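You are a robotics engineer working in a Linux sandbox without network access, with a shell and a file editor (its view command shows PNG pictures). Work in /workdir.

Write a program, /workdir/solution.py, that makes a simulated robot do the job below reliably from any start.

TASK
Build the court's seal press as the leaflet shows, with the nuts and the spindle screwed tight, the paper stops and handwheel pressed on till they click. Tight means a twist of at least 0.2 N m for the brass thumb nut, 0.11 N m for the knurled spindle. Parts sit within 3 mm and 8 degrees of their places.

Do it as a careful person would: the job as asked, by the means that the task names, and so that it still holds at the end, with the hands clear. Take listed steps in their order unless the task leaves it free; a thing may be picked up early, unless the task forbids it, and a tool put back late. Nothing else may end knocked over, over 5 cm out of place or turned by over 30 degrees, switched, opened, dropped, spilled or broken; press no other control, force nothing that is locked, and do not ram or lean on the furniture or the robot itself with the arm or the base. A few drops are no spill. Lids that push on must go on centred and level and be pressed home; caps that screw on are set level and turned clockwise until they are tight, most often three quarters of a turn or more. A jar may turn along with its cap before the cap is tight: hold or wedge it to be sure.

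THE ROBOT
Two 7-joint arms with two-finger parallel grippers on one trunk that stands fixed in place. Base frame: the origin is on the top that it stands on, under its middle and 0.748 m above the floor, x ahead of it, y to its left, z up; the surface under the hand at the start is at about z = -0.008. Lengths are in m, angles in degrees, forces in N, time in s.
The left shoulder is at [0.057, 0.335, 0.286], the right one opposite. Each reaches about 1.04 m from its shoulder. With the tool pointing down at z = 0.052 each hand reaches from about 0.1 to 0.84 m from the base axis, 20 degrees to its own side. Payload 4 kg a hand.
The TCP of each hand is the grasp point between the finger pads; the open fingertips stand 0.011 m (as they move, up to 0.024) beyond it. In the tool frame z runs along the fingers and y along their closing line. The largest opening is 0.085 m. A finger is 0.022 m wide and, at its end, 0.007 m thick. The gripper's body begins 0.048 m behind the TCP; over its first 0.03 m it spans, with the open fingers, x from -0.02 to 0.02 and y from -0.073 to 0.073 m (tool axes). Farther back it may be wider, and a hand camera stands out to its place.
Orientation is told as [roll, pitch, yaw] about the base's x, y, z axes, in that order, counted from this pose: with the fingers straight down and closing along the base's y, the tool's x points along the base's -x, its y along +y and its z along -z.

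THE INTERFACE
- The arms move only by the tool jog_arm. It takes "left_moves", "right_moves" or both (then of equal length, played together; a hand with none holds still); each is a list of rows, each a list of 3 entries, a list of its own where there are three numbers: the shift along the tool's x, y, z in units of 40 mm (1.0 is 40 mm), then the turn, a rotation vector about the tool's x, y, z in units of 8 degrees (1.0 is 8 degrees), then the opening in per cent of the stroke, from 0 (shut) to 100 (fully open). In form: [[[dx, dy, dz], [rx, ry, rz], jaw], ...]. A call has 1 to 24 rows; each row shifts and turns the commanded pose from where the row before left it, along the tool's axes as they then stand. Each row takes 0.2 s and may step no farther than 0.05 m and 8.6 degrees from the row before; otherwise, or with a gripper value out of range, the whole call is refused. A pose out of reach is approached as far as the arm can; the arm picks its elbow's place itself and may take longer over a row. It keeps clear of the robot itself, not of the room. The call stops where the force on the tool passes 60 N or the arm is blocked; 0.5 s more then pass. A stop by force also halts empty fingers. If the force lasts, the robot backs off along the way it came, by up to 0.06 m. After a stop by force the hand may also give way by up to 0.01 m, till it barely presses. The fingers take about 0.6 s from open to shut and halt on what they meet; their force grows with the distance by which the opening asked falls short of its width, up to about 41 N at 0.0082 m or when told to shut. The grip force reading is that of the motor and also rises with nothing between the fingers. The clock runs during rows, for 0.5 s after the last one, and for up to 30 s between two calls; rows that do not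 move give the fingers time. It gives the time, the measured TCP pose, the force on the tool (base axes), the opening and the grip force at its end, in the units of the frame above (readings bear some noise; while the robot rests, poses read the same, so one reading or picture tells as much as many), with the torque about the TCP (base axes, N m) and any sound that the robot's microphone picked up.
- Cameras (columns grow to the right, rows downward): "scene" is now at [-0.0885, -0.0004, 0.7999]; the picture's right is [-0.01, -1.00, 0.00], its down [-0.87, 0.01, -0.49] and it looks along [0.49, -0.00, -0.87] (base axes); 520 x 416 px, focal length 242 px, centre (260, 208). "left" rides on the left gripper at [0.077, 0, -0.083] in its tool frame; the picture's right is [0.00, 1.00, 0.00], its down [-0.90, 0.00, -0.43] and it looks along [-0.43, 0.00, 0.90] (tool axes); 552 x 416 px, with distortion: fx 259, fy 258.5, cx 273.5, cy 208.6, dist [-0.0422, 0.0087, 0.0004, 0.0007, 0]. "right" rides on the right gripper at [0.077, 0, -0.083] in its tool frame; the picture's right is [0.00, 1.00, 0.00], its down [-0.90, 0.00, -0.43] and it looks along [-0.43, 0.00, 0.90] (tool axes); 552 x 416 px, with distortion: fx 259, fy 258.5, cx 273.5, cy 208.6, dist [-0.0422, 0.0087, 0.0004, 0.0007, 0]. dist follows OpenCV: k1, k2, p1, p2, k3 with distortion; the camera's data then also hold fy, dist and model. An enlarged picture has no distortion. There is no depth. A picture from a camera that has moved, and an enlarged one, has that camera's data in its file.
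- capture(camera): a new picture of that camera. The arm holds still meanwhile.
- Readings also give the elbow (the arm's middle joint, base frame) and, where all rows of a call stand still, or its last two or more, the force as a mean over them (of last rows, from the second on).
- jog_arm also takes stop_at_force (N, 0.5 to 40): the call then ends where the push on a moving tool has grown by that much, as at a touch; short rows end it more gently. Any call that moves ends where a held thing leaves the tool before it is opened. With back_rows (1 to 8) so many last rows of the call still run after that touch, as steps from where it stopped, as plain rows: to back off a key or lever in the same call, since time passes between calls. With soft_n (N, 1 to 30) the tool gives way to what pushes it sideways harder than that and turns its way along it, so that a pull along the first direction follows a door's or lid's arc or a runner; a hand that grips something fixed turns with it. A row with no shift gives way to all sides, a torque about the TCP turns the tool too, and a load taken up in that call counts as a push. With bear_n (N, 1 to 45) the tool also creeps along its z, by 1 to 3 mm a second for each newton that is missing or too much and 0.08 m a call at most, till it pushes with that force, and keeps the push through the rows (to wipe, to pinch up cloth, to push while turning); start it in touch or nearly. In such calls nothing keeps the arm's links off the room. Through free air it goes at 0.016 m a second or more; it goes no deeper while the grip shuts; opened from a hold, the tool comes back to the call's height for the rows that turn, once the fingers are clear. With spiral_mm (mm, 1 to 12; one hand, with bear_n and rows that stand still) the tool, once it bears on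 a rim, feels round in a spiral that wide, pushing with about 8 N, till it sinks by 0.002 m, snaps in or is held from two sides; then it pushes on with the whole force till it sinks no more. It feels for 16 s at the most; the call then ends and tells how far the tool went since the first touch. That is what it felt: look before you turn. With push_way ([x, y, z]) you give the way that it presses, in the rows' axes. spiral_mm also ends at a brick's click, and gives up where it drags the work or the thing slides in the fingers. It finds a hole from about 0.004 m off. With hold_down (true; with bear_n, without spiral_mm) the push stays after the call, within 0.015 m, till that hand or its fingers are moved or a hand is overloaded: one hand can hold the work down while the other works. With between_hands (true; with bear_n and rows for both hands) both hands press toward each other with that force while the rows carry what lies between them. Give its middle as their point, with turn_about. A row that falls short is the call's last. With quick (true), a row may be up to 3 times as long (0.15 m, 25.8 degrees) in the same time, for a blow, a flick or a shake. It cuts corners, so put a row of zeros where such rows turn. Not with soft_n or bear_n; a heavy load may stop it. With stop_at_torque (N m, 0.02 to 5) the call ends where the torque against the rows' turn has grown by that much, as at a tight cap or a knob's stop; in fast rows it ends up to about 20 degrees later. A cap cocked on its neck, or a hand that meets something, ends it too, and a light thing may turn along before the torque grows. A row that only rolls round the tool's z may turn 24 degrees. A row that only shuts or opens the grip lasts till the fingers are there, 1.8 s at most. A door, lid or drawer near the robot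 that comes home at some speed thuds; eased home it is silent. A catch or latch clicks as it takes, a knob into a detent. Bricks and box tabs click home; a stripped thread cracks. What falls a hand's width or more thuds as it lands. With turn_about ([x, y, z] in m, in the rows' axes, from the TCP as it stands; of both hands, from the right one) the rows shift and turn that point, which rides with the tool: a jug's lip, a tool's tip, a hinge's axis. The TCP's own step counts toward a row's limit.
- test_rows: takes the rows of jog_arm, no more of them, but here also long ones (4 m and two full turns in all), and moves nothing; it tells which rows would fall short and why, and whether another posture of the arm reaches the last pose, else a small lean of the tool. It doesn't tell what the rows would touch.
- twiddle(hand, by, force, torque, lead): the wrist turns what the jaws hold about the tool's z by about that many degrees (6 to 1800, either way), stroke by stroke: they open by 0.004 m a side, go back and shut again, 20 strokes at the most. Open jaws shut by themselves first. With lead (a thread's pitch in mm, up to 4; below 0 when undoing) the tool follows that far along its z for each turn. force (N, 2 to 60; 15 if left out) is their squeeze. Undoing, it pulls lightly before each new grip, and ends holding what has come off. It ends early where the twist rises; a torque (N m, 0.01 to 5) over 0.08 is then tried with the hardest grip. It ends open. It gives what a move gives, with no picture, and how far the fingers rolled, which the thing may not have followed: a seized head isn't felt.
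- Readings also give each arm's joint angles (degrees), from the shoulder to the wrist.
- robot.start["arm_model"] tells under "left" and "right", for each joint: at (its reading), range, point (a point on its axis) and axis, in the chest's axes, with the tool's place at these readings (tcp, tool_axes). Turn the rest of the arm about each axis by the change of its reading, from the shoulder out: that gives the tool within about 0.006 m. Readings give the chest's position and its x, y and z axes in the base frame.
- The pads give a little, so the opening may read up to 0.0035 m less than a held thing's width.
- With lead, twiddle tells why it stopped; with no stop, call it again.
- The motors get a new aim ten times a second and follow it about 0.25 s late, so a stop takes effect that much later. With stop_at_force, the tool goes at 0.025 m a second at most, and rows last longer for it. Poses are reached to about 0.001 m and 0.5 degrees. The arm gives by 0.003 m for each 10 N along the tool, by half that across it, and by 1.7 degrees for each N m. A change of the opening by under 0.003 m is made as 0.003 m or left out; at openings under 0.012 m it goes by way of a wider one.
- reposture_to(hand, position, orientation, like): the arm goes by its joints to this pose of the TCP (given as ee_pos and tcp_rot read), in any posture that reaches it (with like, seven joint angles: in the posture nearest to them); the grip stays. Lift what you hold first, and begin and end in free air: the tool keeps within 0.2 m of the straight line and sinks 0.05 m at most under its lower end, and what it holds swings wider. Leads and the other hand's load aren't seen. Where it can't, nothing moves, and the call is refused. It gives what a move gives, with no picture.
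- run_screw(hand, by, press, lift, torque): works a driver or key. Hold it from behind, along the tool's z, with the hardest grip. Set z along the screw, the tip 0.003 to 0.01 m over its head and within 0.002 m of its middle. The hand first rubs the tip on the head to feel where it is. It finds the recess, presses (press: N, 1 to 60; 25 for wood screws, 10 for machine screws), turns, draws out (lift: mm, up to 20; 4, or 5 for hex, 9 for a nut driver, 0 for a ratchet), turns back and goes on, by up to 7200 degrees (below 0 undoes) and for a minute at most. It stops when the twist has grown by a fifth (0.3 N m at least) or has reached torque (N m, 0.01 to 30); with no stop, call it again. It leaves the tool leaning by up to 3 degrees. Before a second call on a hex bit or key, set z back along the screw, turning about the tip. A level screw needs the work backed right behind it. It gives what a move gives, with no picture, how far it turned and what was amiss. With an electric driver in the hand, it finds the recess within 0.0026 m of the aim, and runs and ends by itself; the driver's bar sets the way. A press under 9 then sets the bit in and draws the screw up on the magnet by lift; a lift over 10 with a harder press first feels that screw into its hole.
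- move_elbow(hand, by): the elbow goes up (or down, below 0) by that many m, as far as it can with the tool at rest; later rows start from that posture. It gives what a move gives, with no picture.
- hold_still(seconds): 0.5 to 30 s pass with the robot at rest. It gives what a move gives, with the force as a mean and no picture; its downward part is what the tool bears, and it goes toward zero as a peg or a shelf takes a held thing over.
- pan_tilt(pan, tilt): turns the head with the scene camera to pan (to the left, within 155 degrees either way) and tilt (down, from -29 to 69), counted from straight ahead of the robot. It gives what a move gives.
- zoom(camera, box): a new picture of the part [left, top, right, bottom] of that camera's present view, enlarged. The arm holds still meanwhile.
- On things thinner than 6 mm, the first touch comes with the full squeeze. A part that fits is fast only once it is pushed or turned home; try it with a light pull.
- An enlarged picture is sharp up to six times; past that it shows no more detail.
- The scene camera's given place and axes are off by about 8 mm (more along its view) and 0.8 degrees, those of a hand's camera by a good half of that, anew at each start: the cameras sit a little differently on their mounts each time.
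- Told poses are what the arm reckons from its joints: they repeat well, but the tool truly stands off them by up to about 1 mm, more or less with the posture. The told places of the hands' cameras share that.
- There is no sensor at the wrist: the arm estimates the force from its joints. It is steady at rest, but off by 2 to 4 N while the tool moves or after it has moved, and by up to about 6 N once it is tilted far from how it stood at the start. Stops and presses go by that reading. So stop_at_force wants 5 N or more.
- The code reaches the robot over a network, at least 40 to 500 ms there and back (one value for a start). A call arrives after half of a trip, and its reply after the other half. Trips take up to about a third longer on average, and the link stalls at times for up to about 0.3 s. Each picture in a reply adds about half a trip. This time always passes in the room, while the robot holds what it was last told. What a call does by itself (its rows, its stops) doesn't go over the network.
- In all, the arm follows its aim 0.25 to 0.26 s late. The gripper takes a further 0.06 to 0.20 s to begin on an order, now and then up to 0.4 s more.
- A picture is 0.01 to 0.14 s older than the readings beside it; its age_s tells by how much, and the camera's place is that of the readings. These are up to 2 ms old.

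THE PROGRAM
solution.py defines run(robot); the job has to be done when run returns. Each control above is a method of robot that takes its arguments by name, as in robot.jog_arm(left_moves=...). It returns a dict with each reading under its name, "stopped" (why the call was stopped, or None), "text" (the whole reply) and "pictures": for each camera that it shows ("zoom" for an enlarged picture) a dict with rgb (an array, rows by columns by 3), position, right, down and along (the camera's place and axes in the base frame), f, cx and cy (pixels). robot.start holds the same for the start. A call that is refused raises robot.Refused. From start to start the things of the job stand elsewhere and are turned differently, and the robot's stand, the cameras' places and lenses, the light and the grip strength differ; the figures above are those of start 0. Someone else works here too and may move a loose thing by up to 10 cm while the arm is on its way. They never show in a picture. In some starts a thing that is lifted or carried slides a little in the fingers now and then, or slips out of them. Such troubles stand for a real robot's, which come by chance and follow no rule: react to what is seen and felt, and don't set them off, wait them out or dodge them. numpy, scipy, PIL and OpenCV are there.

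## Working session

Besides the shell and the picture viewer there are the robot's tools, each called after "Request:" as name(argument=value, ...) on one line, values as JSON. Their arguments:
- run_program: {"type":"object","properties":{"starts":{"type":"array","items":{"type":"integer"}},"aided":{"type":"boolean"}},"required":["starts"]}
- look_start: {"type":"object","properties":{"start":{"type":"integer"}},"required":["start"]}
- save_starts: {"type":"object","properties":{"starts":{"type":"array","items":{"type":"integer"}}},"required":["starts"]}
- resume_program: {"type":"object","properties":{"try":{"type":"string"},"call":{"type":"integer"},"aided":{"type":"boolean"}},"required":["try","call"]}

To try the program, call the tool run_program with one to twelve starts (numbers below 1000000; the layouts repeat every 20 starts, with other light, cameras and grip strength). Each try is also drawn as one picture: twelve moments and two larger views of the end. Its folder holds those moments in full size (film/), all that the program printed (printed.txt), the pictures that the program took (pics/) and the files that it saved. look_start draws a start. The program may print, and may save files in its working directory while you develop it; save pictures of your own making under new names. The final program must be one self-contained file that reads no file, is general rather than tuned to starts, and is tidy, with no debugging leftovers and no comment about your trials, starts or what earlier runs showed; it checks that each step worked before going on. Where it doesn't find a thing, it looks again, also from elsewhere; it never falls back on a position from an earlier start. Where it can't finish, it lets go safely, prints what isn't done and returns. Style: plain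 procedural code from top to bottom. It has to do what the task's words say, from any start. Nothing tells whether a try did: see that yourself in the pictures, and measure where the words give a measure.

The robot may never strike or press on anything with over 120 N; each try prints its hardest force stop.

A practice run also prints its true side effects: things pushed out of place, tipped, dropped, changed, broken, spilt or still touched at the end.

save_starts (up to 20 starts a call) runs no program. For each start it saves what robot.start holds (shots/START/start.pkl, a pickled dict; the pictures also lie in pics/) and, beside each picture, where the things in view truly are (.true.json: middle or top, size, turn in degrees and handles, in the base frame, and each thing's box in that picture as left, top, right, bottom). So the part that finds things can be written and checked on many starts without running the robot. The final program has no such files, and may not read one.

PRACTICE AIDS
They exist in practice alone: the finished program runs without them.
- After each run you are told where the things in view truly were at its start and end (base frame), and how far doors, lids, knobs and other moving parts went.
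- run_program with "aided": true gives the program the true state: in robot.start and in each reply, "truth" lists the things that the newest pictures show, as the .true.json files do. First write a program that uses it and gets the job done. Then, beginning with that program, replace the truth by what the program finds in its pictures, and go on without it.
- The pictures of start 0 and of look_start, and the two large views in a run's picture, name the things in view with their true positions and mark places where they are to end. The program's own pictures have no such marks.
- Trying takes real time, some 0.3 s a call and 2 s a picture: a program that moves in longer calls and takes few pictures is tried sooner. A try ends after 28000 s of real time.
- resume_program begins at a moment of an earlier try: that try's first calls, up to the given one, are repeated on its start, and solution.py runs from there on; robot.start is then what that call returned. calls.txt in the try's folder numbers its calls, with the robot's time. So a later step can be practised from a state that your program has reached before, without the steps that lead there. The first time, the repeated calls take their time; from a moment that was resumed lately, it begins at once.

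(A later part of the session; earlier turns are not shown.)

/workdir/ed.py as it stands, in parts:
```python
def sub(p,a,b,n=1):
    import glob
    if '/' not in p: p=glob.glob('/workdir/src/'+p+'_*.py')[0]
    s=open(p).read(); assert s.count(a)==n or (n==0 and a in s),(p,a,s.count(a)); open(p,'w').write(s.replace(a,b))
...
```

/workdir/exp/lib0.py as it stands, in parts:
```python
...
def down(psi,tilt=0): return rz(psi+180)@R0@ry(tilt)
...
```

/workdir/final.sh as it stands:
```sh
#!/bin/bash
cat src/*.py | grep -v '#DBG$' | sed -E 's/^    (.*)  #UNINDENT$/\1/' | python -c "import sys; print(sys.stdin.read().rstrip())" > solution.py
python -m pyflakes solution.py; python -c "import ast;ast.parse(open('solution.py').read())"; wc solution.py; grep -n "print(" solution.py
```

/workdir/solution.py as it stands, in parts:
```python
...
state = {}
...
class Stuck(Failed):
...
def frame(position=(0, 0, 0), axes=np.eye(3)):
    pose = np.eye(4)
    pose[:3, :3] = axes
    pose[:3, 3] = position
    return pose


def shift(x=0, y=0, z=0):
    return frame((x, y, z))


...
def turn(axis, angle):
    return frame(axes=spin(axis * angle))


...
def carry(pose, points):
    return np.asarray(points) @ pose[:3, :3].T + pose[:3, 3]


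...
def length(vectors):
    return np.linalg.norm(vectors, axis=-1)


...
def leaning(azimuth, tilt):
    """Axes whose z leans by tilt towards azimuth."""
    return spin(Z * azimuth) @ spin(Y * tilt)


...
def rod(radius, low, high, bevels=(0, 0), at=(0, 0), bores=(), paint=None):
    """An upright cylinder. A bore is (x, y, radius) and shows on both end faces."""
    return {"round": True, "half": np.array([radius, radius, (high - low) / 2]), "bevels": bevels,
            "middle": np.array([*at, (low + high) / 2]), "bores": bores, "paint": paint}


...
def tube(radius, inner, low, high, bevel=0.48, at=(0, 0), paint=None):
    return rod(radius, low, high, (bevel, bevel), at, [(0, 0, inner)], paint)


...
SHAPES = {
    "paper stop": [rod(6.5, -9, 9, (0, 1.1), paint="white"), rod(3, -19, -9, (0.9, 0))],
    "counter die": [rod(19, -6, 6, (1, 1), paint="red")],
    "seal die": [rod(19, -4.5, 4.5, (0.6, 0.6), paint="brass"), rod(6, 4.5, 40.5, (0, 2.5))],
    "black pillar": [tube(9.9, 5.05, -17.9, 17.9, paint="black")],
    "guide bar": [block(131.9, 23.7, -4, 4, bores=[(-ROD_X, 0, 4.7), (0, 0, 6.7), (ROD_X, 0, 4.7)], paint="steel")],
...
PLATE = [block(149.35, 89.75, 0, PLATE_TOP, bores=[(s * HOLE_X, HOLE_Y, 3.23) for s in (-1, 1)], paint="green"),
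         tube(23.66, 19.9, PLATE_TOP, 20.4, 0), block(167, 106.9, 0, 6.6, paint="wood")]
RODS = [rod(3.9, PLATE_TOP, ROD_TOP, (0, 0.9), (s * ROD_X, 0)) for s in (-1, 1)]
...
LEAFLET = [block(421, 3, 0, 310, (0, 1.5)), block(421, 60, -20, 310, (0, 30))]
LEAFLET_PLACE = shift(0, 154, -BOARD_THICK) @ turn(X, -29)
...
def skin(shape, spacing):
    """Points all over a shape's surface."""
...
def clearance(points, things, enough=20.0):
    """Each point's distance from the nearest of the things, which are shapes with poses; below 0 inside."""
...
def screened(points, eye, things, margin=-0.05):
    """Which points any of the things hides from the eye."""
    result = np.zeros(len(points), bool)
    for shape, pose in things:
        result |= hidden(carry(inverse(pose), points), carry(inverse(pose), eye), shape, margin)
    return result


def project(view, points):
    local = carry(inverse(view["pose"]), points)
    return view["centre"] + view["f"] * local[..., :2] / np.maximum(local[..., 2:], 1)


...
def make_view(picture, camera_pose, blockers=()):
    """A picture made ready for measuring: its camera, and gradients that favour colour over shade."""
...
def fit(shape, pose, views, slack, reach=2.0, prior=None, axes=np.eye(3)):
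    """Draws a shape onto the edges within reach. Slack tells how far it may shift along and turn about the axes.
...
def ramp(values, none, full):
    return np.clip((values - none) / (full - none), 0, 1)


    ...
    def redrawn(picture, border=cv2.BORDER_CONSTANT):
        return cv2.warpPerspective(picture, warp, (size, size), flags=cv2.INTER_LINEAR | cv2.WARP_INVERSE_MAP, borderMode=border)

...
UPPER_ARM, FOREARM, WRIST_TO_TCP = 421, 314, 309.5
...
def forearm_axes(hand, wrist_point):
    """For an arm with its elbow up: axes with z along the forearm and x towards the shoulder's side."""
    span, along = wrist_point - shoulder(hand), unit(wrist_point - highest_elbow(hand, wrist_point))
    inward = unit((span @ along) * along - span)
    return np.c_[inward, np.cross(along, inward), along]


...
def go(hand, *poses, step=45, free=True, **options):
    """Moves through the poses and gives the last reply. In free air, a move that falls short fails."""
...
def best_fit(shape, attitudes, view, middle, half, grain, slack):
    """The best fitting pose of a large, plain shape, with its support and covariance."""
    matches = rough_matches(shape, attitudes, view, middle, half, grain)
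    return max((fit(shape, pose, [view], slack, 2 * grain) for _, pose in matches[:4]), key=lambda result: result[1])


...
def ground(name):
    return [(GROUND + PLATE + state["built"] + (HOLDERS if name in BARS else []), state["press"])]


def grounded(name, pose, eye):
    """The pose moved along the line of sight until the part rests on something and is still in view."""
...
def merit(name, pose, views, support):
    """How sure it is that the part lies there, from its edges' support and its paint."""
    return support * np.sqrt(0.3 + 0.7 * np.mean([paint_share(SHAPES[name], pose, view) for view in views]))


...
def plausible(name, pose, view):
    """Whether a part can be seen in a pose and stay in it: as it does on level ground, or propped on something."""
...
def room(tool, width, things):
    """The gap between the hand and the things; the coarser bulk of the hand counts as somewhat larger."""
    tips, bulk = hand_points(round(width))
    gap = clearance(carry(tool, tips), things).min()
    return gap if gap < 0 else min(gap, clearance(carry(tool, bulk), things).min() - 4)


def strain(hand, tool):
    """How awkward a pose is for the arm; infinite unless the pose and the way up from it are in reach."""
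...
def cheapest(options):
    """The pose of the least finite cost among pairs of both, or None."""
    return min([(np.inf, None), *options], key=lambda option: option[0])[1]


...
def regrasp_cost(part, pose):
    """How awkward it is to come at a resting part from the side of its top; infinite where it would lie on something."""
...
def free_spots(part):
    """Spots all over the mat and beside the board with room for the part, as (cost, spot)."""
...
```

```bash
cd /workdir && sed -n 1330,1793p solution.py
```

```text
def close_view(hand, part):
    """The hand camera's view of a loose part."""
    point = part["pose"][:3, 3]
    screens = nearby(furniture() + other_parts(part) + [(BOARD, shift(z=-2) @ state["press"])], point, 90)
    return hand_view(hand, point, extent(SHAPES[part["name"]]) + 18, screens)


def pattern_shows(pose, view):
    """Above 0 where the view shows the inner ring of the counter die's pattern on the pose's top face."""
    dips = []
    for radius in (6.7, 8.2, 9.7):
        pixels = project(view, carry(pose, circle(Z * top_of(handle("counter die")), radius, 1)[0]))
        dips.append(np.log(cv2.remap(view["rgb"], pixels[None].astype(np.float32), None, cv2.INTER_LINEAR)[..., 0] + 10.0).mean())
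    facing = unit(view["pose"][:3, 3] - pose[:3, 3]) @ pose[:3, 2]
    return ramp(facing, 0.1, 0.6) * ((dips[0] + dips[2]) / 2 - dips[1] - 0.025)


def inspect(hand, part):
    """Measures a loose part from two sides. Gives the small shift between the part's pose and where this hand sees it."""
    name, point, views = part["name"], part["pose"][:3, 3], []
    state[hand]["jaw"] = 100.0
    for _ in range(2):
        travel(hand, plan_viewpoint(hand, point, [view["pose"][:3, 3] for view in views]))
        views.append(close_view(hand, part))
    guesses = [part["pose"]] + [pose for view in views for _, _, pose in sightings_at(name, view, point, 12)]
    fits = [fit(SHAPES[name], pose, views, [4, 4, 4, 8, 8, 8], 3) for pose in guesses]
    score, pose = max(((merit(name, pose, views, support), pose) for pose, support, _ in fits), key=lambda result: result[0])
    if score < 0.25:
        part["pose"] = None
        state["mirages"].append((name, point))
        raise Failed(f"the {name} is not where it was seen")
    if name == "counter die":
        pose = max(pose, pose @ turn(X, 180), key=lambda way_up: sum(pattern_shows(way_up, view) for view in views))
    part["pose"] = settled(name, pose)
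    return (pose - part["pose"])[:3, 3]


def pick_up(part):
    """Grasps and lifts a loose part. Gives the hand and what has to follow."""
    name = part["name"]
    try:
        looking = plan_grasp(part)["hand"]
    except Failed:
        looking = "left" if part["pose"][1, 3] > 0 else "right"
    offset = inspect(looking, part)
    grasp = plan_grasp(part)
    hand, tool, pose = grasp["hand"], shift(*offset) @ grasp["tool"], shift(*offset) @ part["pose"]
    park(OTHER[hand])
    state[hand]["jaw"] = 100 * grasp["wide"] / STROKE
    rise = np.ptp(carry(pose, skin(SHAPES[name], 10))[:, 2]) + 6
    approach(hand, shift(z=rise + 30) @ tool, shift(z=rise) @ tool)
    view = close_view(hand, part)
    seen, support, _ = fit(SHAPES[name], pose, [view], [2, 2, 0.1, 0.1, 0.1, 2], 1.5)
    if support < 0.25 or length(difference(seen, pose)) > 4:
        raise Failed(f"the {name} has moved")
    tool = shift(*(seen - pose)[:3, 3]) @ tool
    go(hand, tool, step=5, free=False, stop_at_force=10)
    if (measured(hand) - tool)[2, 3] > 2.5:
        raise Failed(f"the fingers met something on their way to the {name}")
    set_jaws(hand, 0)
    part.update(pose=None, hand=hand, hold=grasp["hold"], width=grasp["width"], wide=grasp["wide"])
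    if not gripped(part):
        let_go(part)
        raise Failed(f"the fingers missed the {name}")
    withdraw(hand)
    measure_hold(part)
    return grasp["route"]


def gripped(part):
    return -3.6 < opening(part["hand"]) - part["width"] < 2


def crosswise_support(shape, pose, view):
    """The share of a held shape's edges that a hand's view bears out, leaving out those that run along the pads' own."""
    _, pixels, normals, weights = outline(shape, pose, view, 0.5, view["blockers"])
    if len(pixels) < 8:
        return 0.0
    offsets, profiles = edge_profiles(view, pixels, normals, 4)
    weights = weights * normals[:, 1] ** 2 * inside(view, pixels)
    return weights @ (profiles * np.exp(-0.5 * (offsets / 1.5) ** 2)).max(axis=1) / (weights.sum() + 10)


def held_pose(part, tool, view, play):
    """Where a view shows a held part; it may have slid down or swung between the pads."""
    shape, down = SHAPES[part["name"]], unit(-tool[2, :3] * (1, 0, 1))

    def fitted(slide, swing):
        pose, _, _ = fit(shape, tool @ nudged(part["hold"], np.r_[slide * down, swing * Y]), [view],
                         [1.5 * play, play, 1.5, play, 3, play], 1 + 1.5 * play, axes=tool[:3, :3] @ np.c_[np.cross(Y, down), Y, down])
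        change = difference(inverse(tool) @ pose, part["hold"])
        return crosswise_support(shape, pose, view) - 0.012 * length([*change[:3], change[4] / 2]), pose

    support, pose = max((fitted(slide, swing) for slide in range(0, 13, 3) for swing in (0, -8, 8)), key=lambda result: result[0])
    if support < 0.22 or not gripped(part):
        raise Failed(f"the {part['name']} has slipped")
    return pose


def measure_hold(part, screens=()):
    hand = part["hand"]
    view = hand_view(hand, (measured(hand) @ part["hold"])[:3, 3], extent(SHAPES[part["name"]]) + 16, screens)
    part["hold"] = inverse(view["tool"]) @ held_pose(part, view["tool"], view, 0.3)


def taking_pose(part):
    """Where the other hand takes a held part by its top, in the frame of the hand that holds it."""
    name = part["name"]
    solid, axis = handle(name), part["hold"][:3, 2]
    width, top = 2 * solid["half"][1], top_of(solid)
    free = top - carry(inverse(part["hold"]), hand_points(round(part["width"]))[0])[:, 2].max()
    place = carry(part["hold"], Z * (top - min(free - 1.5, GRIP_DEPTHS[name]) + tip_reach(width)))
    outward = unit(np.cross(Y, axis)) * np.sign(np.cross(Y, axis) @ (Z + 0.3 * X))
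    if free < 6:
        raise Failed(f"too little of the {name} stands out of the fingers")
    return frame(place, np.c_[outward, np.cross(outward, axis), -axis])


def plan_passing(part):
    """The pose in which the hand holds the part out to the other: low and beside the press, in case it falls."""
    giver, taker, taking = part["hand"], OTHER[part["hand"]], taking_pose(part)
    things, options = surroundings(), []
    attitudes = [downward(azimuth, tilt) for azimuth in range(0, 360, 15) for tilt in range(-90, 91, 10)]
    attitudes = [axes for axes in attitudes if SIDE[giver] * (axes @ (taking[:3, 2] - Z))[1] > 0]
    for point in [(x, y, z) for x in (300, 380) for y in range(-180, 181, 90) for z in (130, 190, 260)]:
        risk = 0.6 * ramp(length(point[:2] - state["press"][:2, 3]), 180, 90) + 0.002 * point[2]
        risk += 0.0003 * length(point - measured(giver)[:3, 3])
        for axes in attitudes:
            giving = frame(point, axes)
            if reachable(giver, giving @ shift(z=-70)) and reachable(taker, giving @ taking @ shift(z=-80)):
                options.append((risk + strain(giver, giving) + strain(taker, giving @ taking), giving))
    for cost, giving in sorted(options, key=lambda option: option[0]):
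        tools = [tool @ shift(z=back) for tool in (giving, giving @ taking) for back in (0, -70)]
        if cost < np.inf and all(room(tool, STROKE, things) > 15 for tool in tools):
            return giving
    raise Failed(f"the {part['name']} cannot be passed on")


def pass_on(part):
    """Passes the part to the other hand, which takes it from its top."""
    name, giver, taker = part["name"], part["hand"], OTHER[part["hand"]]
    shape, width = SHAPES[name], 2 * handle(name)["half"][1]
    travel(giver, plan_passing(part), part)
    measure_hold(part)
    hold = inverse(taking_pose(part)) @ part["hold"]
    pose = measured(giver) @ part["hold"]
    state[taker]["jaw"] = 100 * (width + 14) / STROKE
    approach(taker, pose @ inverse(hold) @ shift(z=-80), pose @ inverse(hold) @ shift(z=-25))
    view = hand_view(taker, pose[:3, 3], extent(shape) + 12, hand_solids(giver))
    seen = held_pose(part, measured(giver), view, 1)
    go(taker, seen @ inverse(hold), step=5, free=False, stop_at_force=10)
    if length(difference(measured(taker), seen @ inverse(hold))[:3]) > 3:
        raise Failed(f"the other hand does not reach the {name}")
    set_jaws(taker, 0)
    set_jaws(giver, part["width"] + 16)
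    part.update(hand=taker, hold=hold, width=width, wide=width + 10)
    state[taker]["way out"], state[giver]["way out"] = None, state[giver]["aim"] @ shift(z=-70)
    withdraw(giver)
    park(giver)
    measure_hold(part)


def ways_to_rest(part):
    """Yields poses on the ground that the present hold allows: upright first, at last just as the part hangs."""
    tilts, hold = np.arange(-60, 60.1, 0.5), part["hold"]
    leans = np.array([lean(frame(axes=downward(0, tilt)) @ hold) for tilt in tilts])
    best = [np.argmin(np.abs(leans - rest) + 0.03 * np.abs(tilts))
            for rest in RESTING_TILTS[part["name"]] if np.abs(leans - rest).min() < 2]
    tips = carry(inverse(hold), hand_points(round(part["width"]))[0])
    for tilt in (*tilts[best], 0):
        resting = frame(axes=downward(0, tilt) @ hold[:3, :3])
        lowest = min(carry(resting, skin(SHAPES[part["name"]], 2))[:, 2].min(), carry(resting, tips)[:, 2].min() - 0.8)
        yield shift(z=-lowest) @ resting


def regrasp_cost(part, pose):
    """How awkward it is to come at a resting part from the side of its top; infinite where it would lie on something."""
    if clearance(carry(pose, skin(SHAPES[part["name"]], 6)), furniture() + other_parts(part)).min() < 3:
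        return np.inf
    ways = [downward(heading(way * pose[:3, 2]), -38 * way) if lean(pose) > 45 else downward(heading(way * pose[:3, 0]))
            for way in (-1, 1)]
    tools = [frame(pose[:3, 3] + Z * 5, axes) @ shift(z=-20) for axes in ways]
    efforts = [min(strain(hand, tool) for hand in HANDS) for tool in tools]
    return min((effort for effort, tool in zip(efforts, tools)
                if effort < 3 and room(tool, part["wide"], surroundings(part)) > 2), default=3)


def free_spots(part):
    """Spots all over the mat and beside the board with room for the part, as (cost, spot)."""
    spots = carry(state["press"], [(x, y, 0) for x in range(-420, 421, 10) for y in range(-90, 141, 10)])
    size, beyond = extent(SHAPES[part["name"]]), np.array([off_board(spot).max() for spot in spots])
    gaps = np.minimum(clearance(spots + Z * 3, furniture() + other_parts(part), 50), np.abs(beyond)) - min(size, 25)
    found = []
    while gaps.max() > 3 and len(found) < 24:
        best = gaps.argmax()
        outside = beyond[best] > 0
        if not 0 < beyond[best] < size:
            found.append((0.5 * outside - 0.03 * gaps[best], spots[best] - outside * BOARD_THICK * Z))
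        gaps[length(spots - spots[best]) < 55] = 0
    return found


def set_down(part):
    """Puts the part on a free spot where it is easy to grasp."""
    name, hand = part["name"], part["hand"]
    for resting in ways_to_rest(part):
        tool = cheapest((crowding + cost + regrasp_cost(part, tool @ part["hold"]), tool) for crowding, spot in free_spots(part)
                        for cost, tool in poses_for(hand, part, shift(*spot) @ resting, range(0, 360, 20)))
        if tool is not None:
            approach(hand, shift(z=60) @ tool, shift(z=14) @ tool, part)
            go(hand, shift(z=-0.3) @ tool, step=2, free=False, stop_at_force=7)
            part.update(pose=settled(name, measured(hand) @ part["hold"]), merit=0.4)
            let_go(part)
            return
    raise Failed(f"there is no room to put the {name} down")


def fetch(name, goal):
    """Brings a part of that name into a hand that holds it from its top."""
    look_over()
    if astray(name):
        look_further(name)
    parts = [part for part in state["parts"] if part["name"] == name and part["pose"] is not None]
    if not parts:
        raise Failed(f"the {name} is not to be found")
    part = min(parts, key=lambda part: length(part["pose"][:3, 3] - goal) / 300 - part["merit"] + part["tries"] // 3)
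    part["tries"] += 1
    for _ in range(4):
        route = pick_up(part)
        if route == "pass on":
            pass_on(part)
        if route != "set down":
            return part
        set_down(part)
    raise Failed(f"the {name} cannot be turned upright")


def recover():
    """After a mishap: backs the hands out and puts down what they still hold."""
    for part in state["parts"]:
        if part["hand"] and opening(part["hand"]) < 2:
            let_go(part)
    for hand in HANDS:
        withdraw(hand)
    for part in state["parts"]:
        if part["hand"]:
            park(OTHER[part["hand"]])
            set_down(part)


# ---------------------------------------------------------------- building the press

# The leaflet's order: each part, its place in the press, and its height where it first meets its seat.
STEPS = [("paper stop", (-HOLE_X, HOLE_Y, 25), 35), ("paper stop", (HOLE_X, HOLE_Y, 25), 35),
         ("counter die", (0, 0, 22), 26.4), ("seal die", (0, 0, 32.5), 32.5),
         ("black pillar", (-ROD_X, 0, 34), ROD_TOP + 18), ("black pillar", (ROD_X, 0, 34), ROD_TOP + 18),
         ("guide bar", (0, 0, 56), ROD_TOP + 4),
         ("brass pillar", (-ROD_X, 0, 72), ROD_TOP + 12), ("brass pillar", (ROD_X, 0, 72), ROD_TOP + 12),
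         ("bridge", (0, 0, 90.8), ROD_TOP + 6),
         ("thumb nut", (-ROD_X, 0, 103.5), ROD_TOP + 7), ("thumb nut", (ROD_X, 0, 103.5), ROD_TOP + 7),
         ("spindle", (0, 0, 107), 130), ("handwheel", (0, 0, 120), 130)]

# How far over its place a part rests before it is pressed or screwed home.
PROUD = {"paper stop": 2, "handwheel": 2, "thumb nut": 8, "spindle": 10.5}
PUSH_FITS = ("paper stop", "handwheel")
# Each thread's pitch, and the twist in N m that it is tightened with.
THREADS = {"thumb nut": (1.25, 0.3), "spindle": (1.75, 0.17)}


def measure_press(hand, screens):
    """Measures the press anew from where the hand is, since the arm's own error changes with its posture."""
    view = hand_view(hand, carry(state["press"], Z * 45), 95, [(state["built"], state["press"]), *screens])
    pose, support, _ = fit(PLATE + RODS, state["press"], [view], [2, 2, 1, 0, 0, 1], 2)
    if support < 0.3:
        raise Failed("the press is not where it was")
    state["press"] = pose


def tool_for(part, x, y, z):
    """The tool's pose that holds the part upright at a place of the press."""
    now = state[part["hand"]]["aim"] @ part["hold"]
    axes = spin(unit(np.cross(now[:3, 2], Z)) * lean(now)) @ now[:3, :3]
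    if part["name"] in BARS:
        axes = spin(Z * wrapped(2 * (heading(state["press"][:3, 0]) - heading(axes[:, 0]))) / 2) @ axes
    return frame(carry(state["press"], (x, y, z)), axes) @ inverse(part["hold"])


def height_of(pose):
    return pose[2, 3] - state["press"][2, 3]


def line_up(part, place, entry):
    """Carries the part to just over its place, and measures the press and the part there."""
    hand, shape, (x, y, z) = part["hand"], SHAPES[part["name"]], place
    turns = (0, 180) if part["name"] in BARS else range(0, 360, 15)
    part["wide"] = part["width"] + 8
    tool = cheapest(poses_for(hand, part, state["press"] @ shift(x, y, z), turns))
    if tool is None:
        raise Failed(f"there is no room to fit the {part['name']}")
    approach(hand, shift(z=entry - z + 35) @ tool, shift(z=entry - z + 14) @ tool, part)
    measure_press(hand, [(shape, measured(hand) @ part["hold"])])
    measure_hold(part, furniture())
    go(hand, tool_for(part, x, y, entry + 3), step=5)


def lower(part, place):
    """Lowers the part until it rests on its seat. Where it stops short, it may have caught, or slid in the fingers."""
    name, hand, (x, y, z) = part["name"], part["hand"], place
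    rest, beyond = z + PROUD.get(name, 0), -1 if name in PUSH_FITS else 2.5
    goal = tool_for(part, x, y, rest - beyond)
    for attempt in range(4):
        go(hand, goal, step=3, free=False, stop_at_force=9)
        left = height_of(measured(hand) @ part["hold"]) - rest
        if left < (3.5 if name in PROUD else 2) or name == "seal die" or not gripped(part):
            go(hand, shift(z=(measured(hand) - state[hand]["aim"])[2, 3]) @ state[hand]["aim"], free=False)
            return
        if attempt == 1:
            measure_hold(part, furniture())
        elif attempt < 3:
            order("jog_arm", **{hand + "_moves": resting_rows(hand, 10)}, bear_n=12, spiral_mm=3)
            forget_aim(hand)
        aim = state[hand]["aim"]
        goal = shift(z=rest - beyond - height_of(aim @ part["hold"])) @ aim
    raise Failed(f"the {name} does not go down")


def twist(hand, name):
    """Turns a threaded part clockwise and leaves the fingers open round it. Tells whether it came up tight."""
    pitch, torque = THREADS[name]
    reply = order("twiddle", hand=hand, by=760, force=20, torque=torque, lead=pitch)
    state[hand]["jaw"] = min(100 * max(opening(hand), 2 * handle(name)["half"][1] + 10) / STROKE, 100)
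    wind_back(hand)
    return "torque asked for" in (reply["stopped"] or "")


def put_on(part, place, entry):
    """Sets a held part on its seat and lets go."""
    line_up(part, place, entry)
    state["clicked"] = False
    lower(part, place)
    let_go(part)


def on_seat(hand, name, place):
    """The pose in which the hand's camera sees the part on its seat, be it home or still proud."""
    press, shape = state["press"], SHAPES[name]
    screens = [(RODS, press), (PLATE + state["built"], shift(z=-1) @ press)]
    view = hand_view(hand, carry(press, place), extent(shape) + 12, screens)
    fits = [fit(shape, press @ shift(*place) @ shift(z=rise), [view], [1, 1, 2, 2, 2, 1], 2)
            for rise in np.arange(0, PROUD.get(name, 0) + 1, 2.6)]
    pose, support, _ = max(fits, key=lambda result: result[1])
    error = difference(pose, press @ shift(*place))
    if support < 0.33 or length(error[:2]) > 2.5 or length(error[3:]) > 6 or error[2] > PROUD.get(name, 0) + 3:
        raise Failed(f"the {name} is not on its seat")
    return pose


def reach_over(hand, name, pose, depth, width):
    """Brings the upright hand down along a seated part's axis, until its fingertips are depth below the part's top."""
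    top = max(map(top_of, SHAPES[name])) if depth < 0 else top_of(handle(name))
    point = carry(pose, Z * top) + Z * (tip_reach(width) - depth)
    things, now = obstacles(hand), heading(state[hand]["aim"][:3, 0])
    for swing in sorted(range(-180, 180, 15), key=abs):
        tool = frame(point, downward(now + swing))
        if reachable(hand, tool) and room(shift(z=-3) @ tool, state[hand]["jaw"] * STROKE / 100, things) > 0:
            return tool
    raise Failed(f"there is no room for the hand at the {name}")


def press_home(hand, name, place):
    """Pushes on a seated part with the shut fingertips, harder each time, until it has clicked and is felt to be down."""
    pose = on_seat(hand, name, place)
    set_jaws(hand, 0)
    tool = reach_over(hand, name, pose, -3, 0)
    approach(hand, shift(z=40) @ tool, tool)
    for push, step in ((20, 1.5), (32, 1.5), (40, 1.5), (40, 3.5)):
        go(hand, tool, free=False)
        go(hand, shift(z=-35) @ tool, step=step, free=False, stop_at_force=push)
        proud = height_of(measured(hand)) - tip_reach(0) - max(map(top_of, SHAPES[name])) - place[2]
        if state["clicked"] and proud < 1.8:
            break
    withdraw(hand)
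    set_jaws(hand, STROKE)
    on_seat(hand, name, place)
    if proud > 2.5 or not state["clicked"]:
        raise Failed(f"the {name} does not click home")


def screw_home(hand, name, place):
    """Turns a started part until it is tight on its seat, following it down by eye."""
    pose = on_seat(hand, name, place)
    width = 2 * handle(name)["half"][1]
    state[hand]["jaw"] = 100 * (width + 12) / STROKE
    tool = reach_over(hand, name, pose, 9, width)
    approach(hand, shift(z=35) @ tool, tool)
    for _ in range(6):
        tight = twist(hand, name)
        state[hand]["way out"] = shift(z=40) @ measured(hand)
        pose = on_seat(hand, name, place)
        if tight and height_of(pose) < place[2] + 3.5:
            withdraw(hand)
            return
        go(hand, reach_over(hand, name, pose, 9, width), step=3)
    raise Failed(f"the {name} does not come tight on its seat")


def found_on_seat(name, place):
    """Looks whether a part that has gone astray is on its seat after all. Gives the hand that sees it there."""
    point = carry(state["press"], place)
    hand = min(HANDS, key=lambda hand: length(point - shoulder(hand)))
    park(OTHER[hand])
    state[hand]["jaw"] = 100.0
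    travel(hand, plan_viewpoint(hand, point + Z * 15))
    try:
        on_seat(hand, name, place)
    except Failed:
        return None
    return hand


def build_in(name, place, entry):
    """Fits one part; after a mishap, goes on from wherever the part then is."""
    part = None
    for mishaps in range(14):
        vary_plans(mishaps)
        try:
            recover()
            hand = found_on_seat(name, place) if part and part["pose"] is None else None
            if hand is None:
                part = None
                part = fetch(name, carry(state["press"], place))
                hand = part["hand"]
                put_on(part, place, entry)
            finish = screw_home if name in THREADS else press_home if name in PUSH_FITS else on_seat
            finish(hand, name, place)
            state["parts"] = [other for other in state["parts"] if other is not part]
            state["built"] += [solid | {"middle": solid["middle"] + place} for solid in SHAPES[name]]
            return
        except TROUBLES as trouble:
            print(f"Trying the {name} again: {trouble}.")
    raise Failed(f"the {name} could not be fitted")


def stand_clear():
    """Puts down what the hands still hold and takes them away from the work, as far as that is possible."""
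    for action in (recover, lambda: park("left"), lambda: park("right")):
        try:
            action()
        except TROUBLES as trouble:
            print(f"While standing clear: {trouble}.")


def run(robot):
    to_do = list(STEPS)
    try:
        get_ready(robot)
        while to_do:
            build_in(*to_do[0])
            to_do.pop(0)
    except TROUBLES as trouble:
        print(f"Giving up: {trouble}.")
    if "leaflet" in state:
        stand_clear()
    print("Not fitted: " + ", ".join(name for name, _, _ in to_do) + "." if to_do else "The seal press is built.")
```

```bash
cd /workdir && awk 'length>120 {print FNR": "length": "$0}' solution.py; cat ed.py
```

```text
139: 122:     "thumb nut": [tube(13.25, 5, -3.9, 7.1, paint="brass"), rod(9, -7, -3.9, (0.5, 0), bores=[(0, 0, 5)], paint="brass")],
439: 125:                   "black": ramp(light, -0.3, -0.7) * ramp(red, 0.65, 0.4) * ramp(red, -0.3, -0.1) * ramp(yellow, 0.55, 0.25),
449: 125:     hulls = [cv2.convexHull(project(view, carry(pose, skin([solid], 5 if solid["round"] else 200))).round().astype(np.int32))
476: 128:     lens, flat_lens = (np.array([[g, 0, c[0]], [0, g, c[1]], [0, 0, 1]]) for g, c in ((view["f"], view["centre"]), (f, centre)))
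480: 129:         return cv2.warpPerspective(picture, warp, (size, size), flags=cv2.INTER_LINEAR | cv2.WARP_INVERSE_MAP, borderMode=border)
483: 128:     flat = make_view({"rgb": redrawn(smooth, cv2.BORDER_REPLICATE), "f": f, "cx": centre[0] + 0.5, "cy": centre[1] + 0.5}, pose)
484: 121:     doubled = np.dstack([np.sum(flat["dx"] ** 2 - flat["dy"] ** 2, axis=2), np.sum(2 * flat["dx"] * flat["dy"], axis=2)])
532: 123:     state["clicked"] |= any("heard" in line and ("snap" in line or "click" in line) for line in reply["text"].splitlines())
566: 130:     links = [([rod(80, 0, length(end - start))], frame(start, leaning(heading(end - start), angle_between(unit(end - start), Z))))
596: 121:     """How far a pose keeps from each limit: those of the arm's joints, the other arm's stand, the mast and the shelf."""
631: 130:         poses.append(frame(point, forearm_axes(hand, point) @ leaning(twist, bend)) @ turn(Z, 180 - roll) @ shift(z=WRIST_TO_TCP))
833: 121:         seen, support, _ = best_fit(PLATE, attitudes, view, press[:3, 3], 25 if views else 60, 1.2, [20] * 3 + [1, 1, 3])
856: 122:         state["leaflet"] = max((fit(LEAFLET[:1], state["press"] @ shift(x) @ LEAFLET_PLACE, views, [10, 0, 0, 0, 0, 0], 4,
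857: 127:                                     axes=state["press"][:3, :3]) for x in range(-40, 41, 10)), key=lambda result: result[1])[0]
900: 127:     """The ways that a part may rest in a square: on level ground, or leaning, which from afar is tried at the board's edge."""
921: 124:     gaps = clearance((points + rises[:, None, None] * ray).reshape(-1, 3), ground(name)).reshape(len(rises), -1).min(axis=1)
952: 130:     return [(SHAPES[other["name"]], other["pose"]) for other in state["parts"] if other is not part and other["pose"] is not None]
963: 134:     decoys = [([solid for solid in shape if solid["paint"] in (None, SHAPES[name][0]["paint"])], pose) for shape, pose in furniture()]
999: 122:         if tilt not in found and score > 0.5 * matches[0][0] and plausible(name, pose := grounded(name, pose, eye), view):
1002: 123:             found[tilt] = (merit(name, pose, [view], support) * (0.9 if tilt % 90 else 1), name, grounded(name, pose, eye))
1019: 128:         found = [(score * 0.7 ** sum(name == mirage and length(pose[:3, 3] - point) < 15 for mirage, point in state["mirages"]),
1045: 132:     near = [([solid for solid in shape if clearance([point], [([solid], pose)], reach)[0] < reach], pose) for shape, pose in things]
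1090: 122:     """Good ways to hold a part with these axes and this way down in the tool's frame: (cost, route, its place, width)."""
1169: 125:     """Yields the costs and tool poses that hold the part at a wanted pose turned about the vertical, with room to let go."""
1173: 124:         if strain(hand, tool) < np.inf and all(room(shift(z=8 * gap) @ tool, part["wide"], things) > gap for gap in (0, 8)):
1175: 128:             blind = screened([wanted[:3, 3] + Z * 15], carry(tool, state[hand]["mount"][:3, 3]), [(RODS, state["press"])], 9)[0]
1314: 122:     for x, y in ((0, 70), (-90, 0), (90, 0), (0, -60), *((x, y) for x in (-230, 230, -430, 430) for y in (170, 0, -170))):
1342: 130:         dips.append(np.log(cv2.remap(view["rgb"], pixels[None].astype(np.float32), None, cv2.INTER_LINEAR)[..., 0] + 10.0).mean())
1348: 122:     """Measures a loose part from two sides. Gives the small shift between the part's pose and where this hand sees it."""
1356: 125:     score, pose = max(((merit(name, pose, views, support), pose) for pose, support, _ in fits), key=lambda result: result[0])
1404: 121:     """The share of a held shape's edges that a hand's view bears out, leaving out those that run along the pads' own."""
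1419: 135:                          [1.5 * play, play, 1.5, play, 3, play], 1 + 1.5 * play, axes=tool[:3, :3] @ np.c_[np.cross(Y, down), Y, down])
1423: 130:     support, pose = max((fitted(slide, swing) for slide in range(0, 13, 3) for swing in (0, -8, 8)), key=lambda result: result[0])
1506: 121:     """How awkward it is to come at a resting part from the side of its top; infinite where it would lie on something."""
1536: 128:         tool = cheapest((crowding + cost + regrasp_cost(part, tool @ part["hold"]), tool) for crowding, spot in free_spots(part)
1700: 122:     """Pushes on a seated part with the shut fingertips, harder each time, until it has clicked and is felt to be down."""
def sub(p,a,b,n=1):
    import glob
    if '/' not in p: p=glob.glob('/workdir/src/'+p+'_*.py')[0]
    s=open(p).read(); assert s.count(a)==n or (n==0 and a in s),(p,a,s.count(a)); open(p,'w').write(s.replace(a,b))
def between(p,a,b,new):
    import glob
    f=glob.glob('/workdir/src/'+p+'_*.py')[0]; s=open(f).read(); i=s.index(a); j=s.index(b,i); open(f,'w').write(s[:i]+new+s[j:])
```

```bash
cd /workdir && cp solution.py /tmp/before.py && cp -r src bak/src_prewrap && cat > /tmp/wrap.py <<'EOF'
import sys; sys.path.insert(0,'/workdir')
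from ed import sub
def br(p, a, b, indent):
    sub(p, a + ' ' + b, a + '\n' + ' ' * indent + b)
br('b', '"thumb nut": [tube(13.25, 5, -3.9, 7.1, paint="brass"),', 'rod(9', 18)
sub('d', '''"black": ramp(light, -0.3, -0.7) * ramp(red, 0.65, 0.4) * ramp(red, -0.3, -0.1) * ramp(yellow, 0.55, 0.25),''',
 '''"black": (ramp(light, -0.3, -0.7) * ramp(red, 0.65, 0.4) * ramp(red, -0.3, -0.1)
                            * ramp(yellow, 0.55, 0.25)),''')
sub('d', '''    hulls = [cv2.convexHull(project(view, carry(pose, skin([solid], 5 if solid["round"] else 200))).round().astype(np.int32))
             for solid in shape]
''', '''    clouds = [project(view, carry(pose, skin([solid], 5 if solid["round"] else 200))) for solid in shape]
    hulls = [cv2.convexHull(cloud.round().astype(np.int32)) for cloud in clouds]
''')
br('d', '(np.array([[g, 0, c[0]], [0, g, c[1]], [0, 0, 1]])', 'for g, c in', 23)
br('d', 'flags=cv2.INTER_LINEAR | cv2.WARP_INVERSE_MAP,', 'borderMode', 35)
sub('d', '''    flat = make_view({"rgb": redrawn(smooth, cv2.BORDER_REPLICATE), "f": f, "cx": centre[0] + 0.5, "cy": centre[1] + 0.5}, pose)
''', '''    picture = {"rgb": redrawn(smooth, cv2.BORDER_REPLICATE), "f": f, "cx": centre[0] + 0.5, "cy": centre[1] + 0.5}
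    flat = make_view(picture, pose)
''')
br('d', 'np.dstack([np.sum(flat["dx"] ** 2 - flat["dy"] ** 2, axis=2),', 'np.sum(2', 25)
br('e', '''any("heard" in line and ("snap" in line or "click" in line)''', 'for line', 28)
br('e', '''[([rod(80, 0, length(end - start))],''', 'frame(start', 14)
sub('e', '''How far a pose keeps from each limit: those of the arm's joints, the other arm's stand, the mast and the shelf.''',
 '''How far a pose keeps from the limits of the joints, and from the other arm's stand, the mast and the shelf.''')
sub('e', '''        poses.append(frame(point, forearm_axes(hand, point) @ leaning(twist, bend)) @ turn(Z, 180 - roll) @ shift(z=WRIST_TO_TCP))
''', '''        joint = frame(point, forearm_axes(hand, point) @ leaning(twist, bend))
        poses.append(joint @ turn(Z, 180 - roll) @ shift(z=WRIST_TO_TCP))
''')
br('f', 'best_fit(PLATE, attitudes, view, press[:3, 3], 25 if views else 60, 1.2,', '[20] * 3', 36)
sub('f', '''        state["leaflet"] = max((fit(LEAFLET[:1], state["press"] @ shift(x) @ LEAFLET_PLACE, views, [10, 0, 0, 0, 0, 0], 4,
                                    axes=state["press"][:3, :3]) for x in range(-40, 41, 10)), key=lambda result: result[1])[0]
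''', '''        fits = [fit(LEAFLET[:1], state["press"] @ shift(x) @ LEAFLET_PLACE, views, [10, 0, 0, 0, 0, 0], 4,
                    axes=state["press"][:3, :3]) for x in range(-40, 41, 10)]
        state["leaflet"] = max(fits, key=lambda result: result[1])[0]
''')
sub('g', '''The ways that a part may rest in a square: on level ground, or leaning, which from afar is tried at the board's edge.''',
 '''The ways that a part may rest in a square: level, or leaning, which from afar is tried at the board's edge.''')
sub('g', '''    gaps = clearance((points + rises[:, None, None] * ray).reshape(-1, 3), ground(name)).reshape(len(rises), -1).min(axis=1)
''', '''    raised = points + rises[:, None, None] * ray
    gaps = clearance(raised.reshape(-1, 3), ground(name)).reshape(len(rises), -1).min(axis=1)
''')
br('g', '''[(SHAPES[other["name"]], other["pose"]) for other in state["parts"]''', 'if other is not part', 12)
br('g', '''if solid["paint"] in (None, SHAPES[name][0]["paint"])], pose)''', 'for shape, pose in furniture', 14)
sub('g', '''        if tilt not in found and score > 0.5 * matches[0][0] and plausible(name, pose := grounded(name, pose, eye), view):
''', '''        if tilt in found or score <= 0.5 * matches[0][0]:
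            continue
        pose = grounded(name, pose, eye)
        if plausible(name, pose, view):
''')
sub('g', '''            found[tilt] = (merit(name, pose, [view], support) * (0.9 if tilt % 90 else 1), name, grounded(name, pose, eye))
''', '''            score = merit(name, pose, [view], support) * (0.9 if tilt % 90 else 1)
            found[tilt] = (score, name, grounded(name, pose, eye))
''')
sub('g', '''        found = [(score * 0.7 ** sum(name == mirage and length(pose[:3, 3] - point) < 15 for mirage, point in state["mirages"]),
                  name, pose) for score, name, pose in found]
''', '''        found = [(score * 0.7 ** times_mistaken(name, pose), name, pose) for score, name, pose in found]
''')
sub('g', '''def search(views, least=0.27):
''', '''def times_mistaken(name, pose):
    """How often a closer look has already shown that the part is not there."""
    return sum(name == mirage and length(pose[:3, 3] - point) < 15 for mirage, point in state["mirages"])


def search(views, least=0.27):
''')
br('h', '''if clearance([point], [([solid], pose)], reach)[0] < reach], pose)''', 'for shape', 12)
sub('h', '''Good ways to hold a part with these axes and this way down in the tool's frame: (cost, route, its place, width).''',
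 '''Good ways to hold a part with these axes and this way down in the tool's frame: (cost, route, place, width).''')
sub('h', '''Yields the costs and tool poses that hold the part at a wanted pose turned about the vertical, with room to let go.''',
 '''Yields costs and tool poses that hold the part as wanted but turned about the vertical, with room to let go.''')
sub('h', '''        if strain(hand, tool) < np.inf and all(room(shift(z=8 * gap) @ tool, part["wide"], things) > gap for gap in (0, 8)):
''', '''        effort, eye = strain(hand, tool), carry(tool, state[hand]["mount"][:3, 3])
        if effort < np.inf and all(room(shift(z=8 * gap) @ tool, part["wide"], things) > gap for gap in (0, 8)):
''')
sub('h', '''screened([wanted[:3, 3] + Z * 15], carry(tool, state[hand]["mount"][:3, 3]), [(RODS''', '''screened([wanted[:3, 3] + Z * 15], eye, [(RODS''')
sub('h', '''yield strain(hand, tool) + cramped + 0.3 * blind, tool''', '''yield effort + cramped + 0.3 * blind, tool''')
sub('i', '''    for x, y in ((0, 70), (-90, 0), (90, 0), (0, -60), *((x, y) for x in (-230, 230, -430, 430) for y in (170, 0, -170))):
''', '''    round_press = [(0, 70), (-90, 0), (90, 0), (0, -60)]
    for x, y in round_press + [(x, y) for x in (-230, 230, -430, 430) for y in (170, 0, -170)]:
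''')
sub('i', '''        dips.append(np.log(cv2.remap(view["rgb"], pixels[None].astype(np.float32), None, cv2.INTER_LINEAR)[..., 0] + 10.0).mean())
''', '''        colours = cv2.remap(view["rgb"], pixels[None].astype(np.float32), None, cv2.INTER_LINEAR)
        dips.append(np.log(colours[..., 0] + 10.0).mean())
''')
sub('i', '''Measures a loose part from two sides. Gives the small shift between the part's pose and where this hand sees it.''',
 '''Measures a loose part from two sides. Gives the small shift between its pose and where this hand sees it.''')
br('i', '''max(((merit(name, pose, views, support), pose) for pose, support, _ in fits),''', 'key=', 22)
sub('i', '''The share of a held shape's edges that a hand's view bears out, leaving out those that run along the pads' own.''',
 '''The share of a held shape's edges that a hand's view bears out, but for those that run along the pads' own.''')
br('i', '''[1.5 * play, play, 1.5, play, 3, play], 1 + 1.5 * play,''', 'axes=', 25)
br('i', '''for slide in range(0, 13, 3) for swing in (0, -8, 8)),''', 'key=', 24)
sub('i', '''How awkward it is to come at a resting part from the side of its top; infinite where it would lie on something.''',
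 '''How awkward it is to come at a resting part from the side of its top; infinite if it would lie on something.''')
sub('i', '''        tool = cheapest((crowding + cost + regrasp_cost(part, tool @ part["hold"]), tool) for crowding, spot in free_spots(part)
''', '''        tool = cheapest((crowding + cost + regrasp_cost(part, tool @ part["hold"]), tool)
                        for crowding, spot in free_spots(part)
''')
sub('j', '''Pushes on a seated part with the shut fingertips, harder each time, until it has clicked and is felt to be down.''',
 '''Pushes on a seated part with the shut fingertips, harder each time, until it has clicked and is down.''')
EOF
python /tmp/wrap.py && ./final.sh 2>/dev/null; awk 'length>120 {print FNR": "length": "$0}' solution.py; diff /tmp/before.py solution.py | grep -c '^>' ; diff /tmp/before.py solution.py | sed -n 1,400p | grep '^>' | cut -c1-130
```

```text
 1823 11271 87583 solution.py
1799:            print(f"Trying the {name} again: {trouble}.")
1809:            print(f"While standing clear: {trouble}.")
1820:        print(f"Giving up: {trouble}.")
1823:    print("Not fitted: " + ", ".join(name for name, _, _ in to_do) + "." if to_do else "The seal press is built.")
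69
>     "thumb nut": [tube(13.25, 5, -3.9, 7.1, paint="brass"),
>                   rod(9, -7, -3.9, (0.5, 0), bores=[(0, 0, 5)], paint="brass")],
>                   "black": (ramp(light, -0.3, -0.7) * ramp(red, 0.65, 0.4) * ramp(red, -0.3, -0.1)
>                             * ramp(yellow, 0.55, 0.25)),
>     clouds = [project(view, carry(pose, skin([solid], 5 if solid["round"] else 200))) for solid in shape]
>     hulls = [cv2.convexHull(cloud.round().astype(np.int32)) for cloud in clouds]
>     lens, flat_lens = (np.array([[g, 0, c[0]], [0, g, c[1]], [0, 0, 1]])
>                        for g, c in ((view["f"], view["centre"]), (f, centre)))
>         return cv2.warpPerspective(picture, warp, (size, size), flags=cv2.INTER_LINEAR | cv2.WARP_INVERSE_MAP,
>                                    borderMode=border)
>     picture = {"rgb": redrawn(smooth, cv2.BORDER_REPLICATE), "f": f, "cx": centre[0] + 0.5, "cy": centre[1] + 0.5}
>     flat = make_view(picture, pose)
>     doubled = np.dstack([np.sum(flat["dx"] ** 2 - flat["dy"] ** 2, axis=2),
>                          np.sum(2 * flat["dx"] * flat["dy"], axis=2)])
>     state["clicked"] |= any("heard" in line and ("snap" in line or "click" in line)
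>                             for line in reply["text"].splitlines())
>     links = [([rod(80, 0, length(end - start))],
>               frame(start, leaning(heading(end - start), angle_between(unit(end - start), Z))))
>     """How far a pose keeps from the limits of the joints, and from the other arm's stand, the mast and the shelf."""
>         joint = frame(point, forearm_axes(hand, point) @ leaning(twist, bend))
>         poses.append(joint @ turn(Z, 180 - roll) @ shift(z=WRIST_TO_TCP))
>         seen, support, _ = best_fit(PLATE, attitudes, view, press[:3, 3], 25 if views else 60, 1.2,
>                                     [20] * 3 + [1, 1, 3])
>         fits = [fit(LEAFLET[:1], state["press"] @ shift(x) @ LEAFLET_PLACE, views, [10, 0, 0, 0, 0, 0], 4,
>                     axes=state["press"][:3, :3]) for x in range(-40, 41, 10)]
>         state["leaflet"] = max(fits, key=lambda result: result[1])[0]
>     """The ways that a part may rest in a square: level, or leaning, which from afar is tried at the board's edge."""
>     raised = points + rises[:, None, None] * ray
>     gaps = clearance(raised.reshape(-1, 3), ground(name)).reshape(len(rises), -1).min(axis=1)
>     return [(SHAPES[other["name"]], other["pose"]) for other in state["parts"]
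>             if other is not part and other["pose"] is not None]
>     decoys = [([solid for solid in shape if solid["paint"] in (None, SHAPES[name][0]["paint"])], pose)
>               for shape, pose in furniture()]
>         if tilt in found or score <= 0.5 * matches[0][0]:
>             continue
>         pose = grounded(name, pose, eye)
>         if plausible(name, pose, view):
>             score = merit(name, pose, [view], support) * (0.9 if tilt % 90 else 1)
>             found[tilt] = (score, name, grounded(name, pose, eye))
> def times_mistaken(name, pose):
>     """How often a closer look has already shown that the part is not there."""
>     return sum(name == mirage and length(pose[:3, 3] - point) < 15 for mirage, point in state["mirages"])
> 
> 
>         found = [(score * 0.7 ** times_mistaken(name, pose), name, pose) for score, name, pose in found]
>     near = [([solid for solid in shape if clearance([point], [([solid], pose)], reach)[0] < reach], pose)
>             for shape, pose in things]
>     """Good ways to hold a part with these axes and this way down in the tool's frame: (cost, route, place, width)."""
>     """Yields costs and tool poses that hold the part as wanted but turned about the vertical, with room to let go."""
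>         effort, eye = strain(hand, tool), carry(tool, state[hand]["mount"][:3, 3])
>         if effort < np.inf and all(room(shift(z=8 * gap) @ tool, part["wide"], things) > gap for gap in (0, 8)):
>             blind = screened([wanted[:3, 3] + Z * 15], eye, [(RODS, state["press"])], 9)[0]
>             yield effort + cramped + 0.3 * blind, tool
>     round_press = [(0, 70), (-90, 0), (90, 0), (0, -60)]
>     for x, y in round_press + [(x, y) for x in (-230, 230, -430, 430) for y in (170, 0, -170)]:
>         colours = cv2.remap(view["rgb"], pixels[None].astype(np.float32), None, cv2.INTER_LINEAR)
>         dips.append(np.log(colours[..., 0] + 10.0).mean())
>     """Measures a loose part from two sides. Gives the small shift between its pose and where this hand sees it."""
>     score, pose = max(((merit(name, pose, views, support), pose) for pose, support, _ in fits),
>                       key=lambda result: result[0])
>     """The share of a held shape's edges that a hand's view bears out, but for those that run along the pads' own."""
>                          [1.5 * play, play, 1.5, play, 3, play], 1 + 1.5 * play,
>                          axes=tool[:3, :3] @ np.c_[np.cross(Y, down), Y, down])
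>     support, pose = max((fitted(slide, swing) for slide in range(0, 13, 3) for swing in (0, -8, 8)),
>                         key=lambda result: result[0])
>     """How awkward it is to come at a resting part from the side of its top; infinite if it would lie on something."""
>         tool = cheapest((crowding + cost + regrasp_cost(part, tool @ part["hold"]), tool)
>                         for crowding, spot in free_spots(part)
>     """Pushes on a seated part with the shut fingertips, harder each time, until it has clicked and is down."""
```

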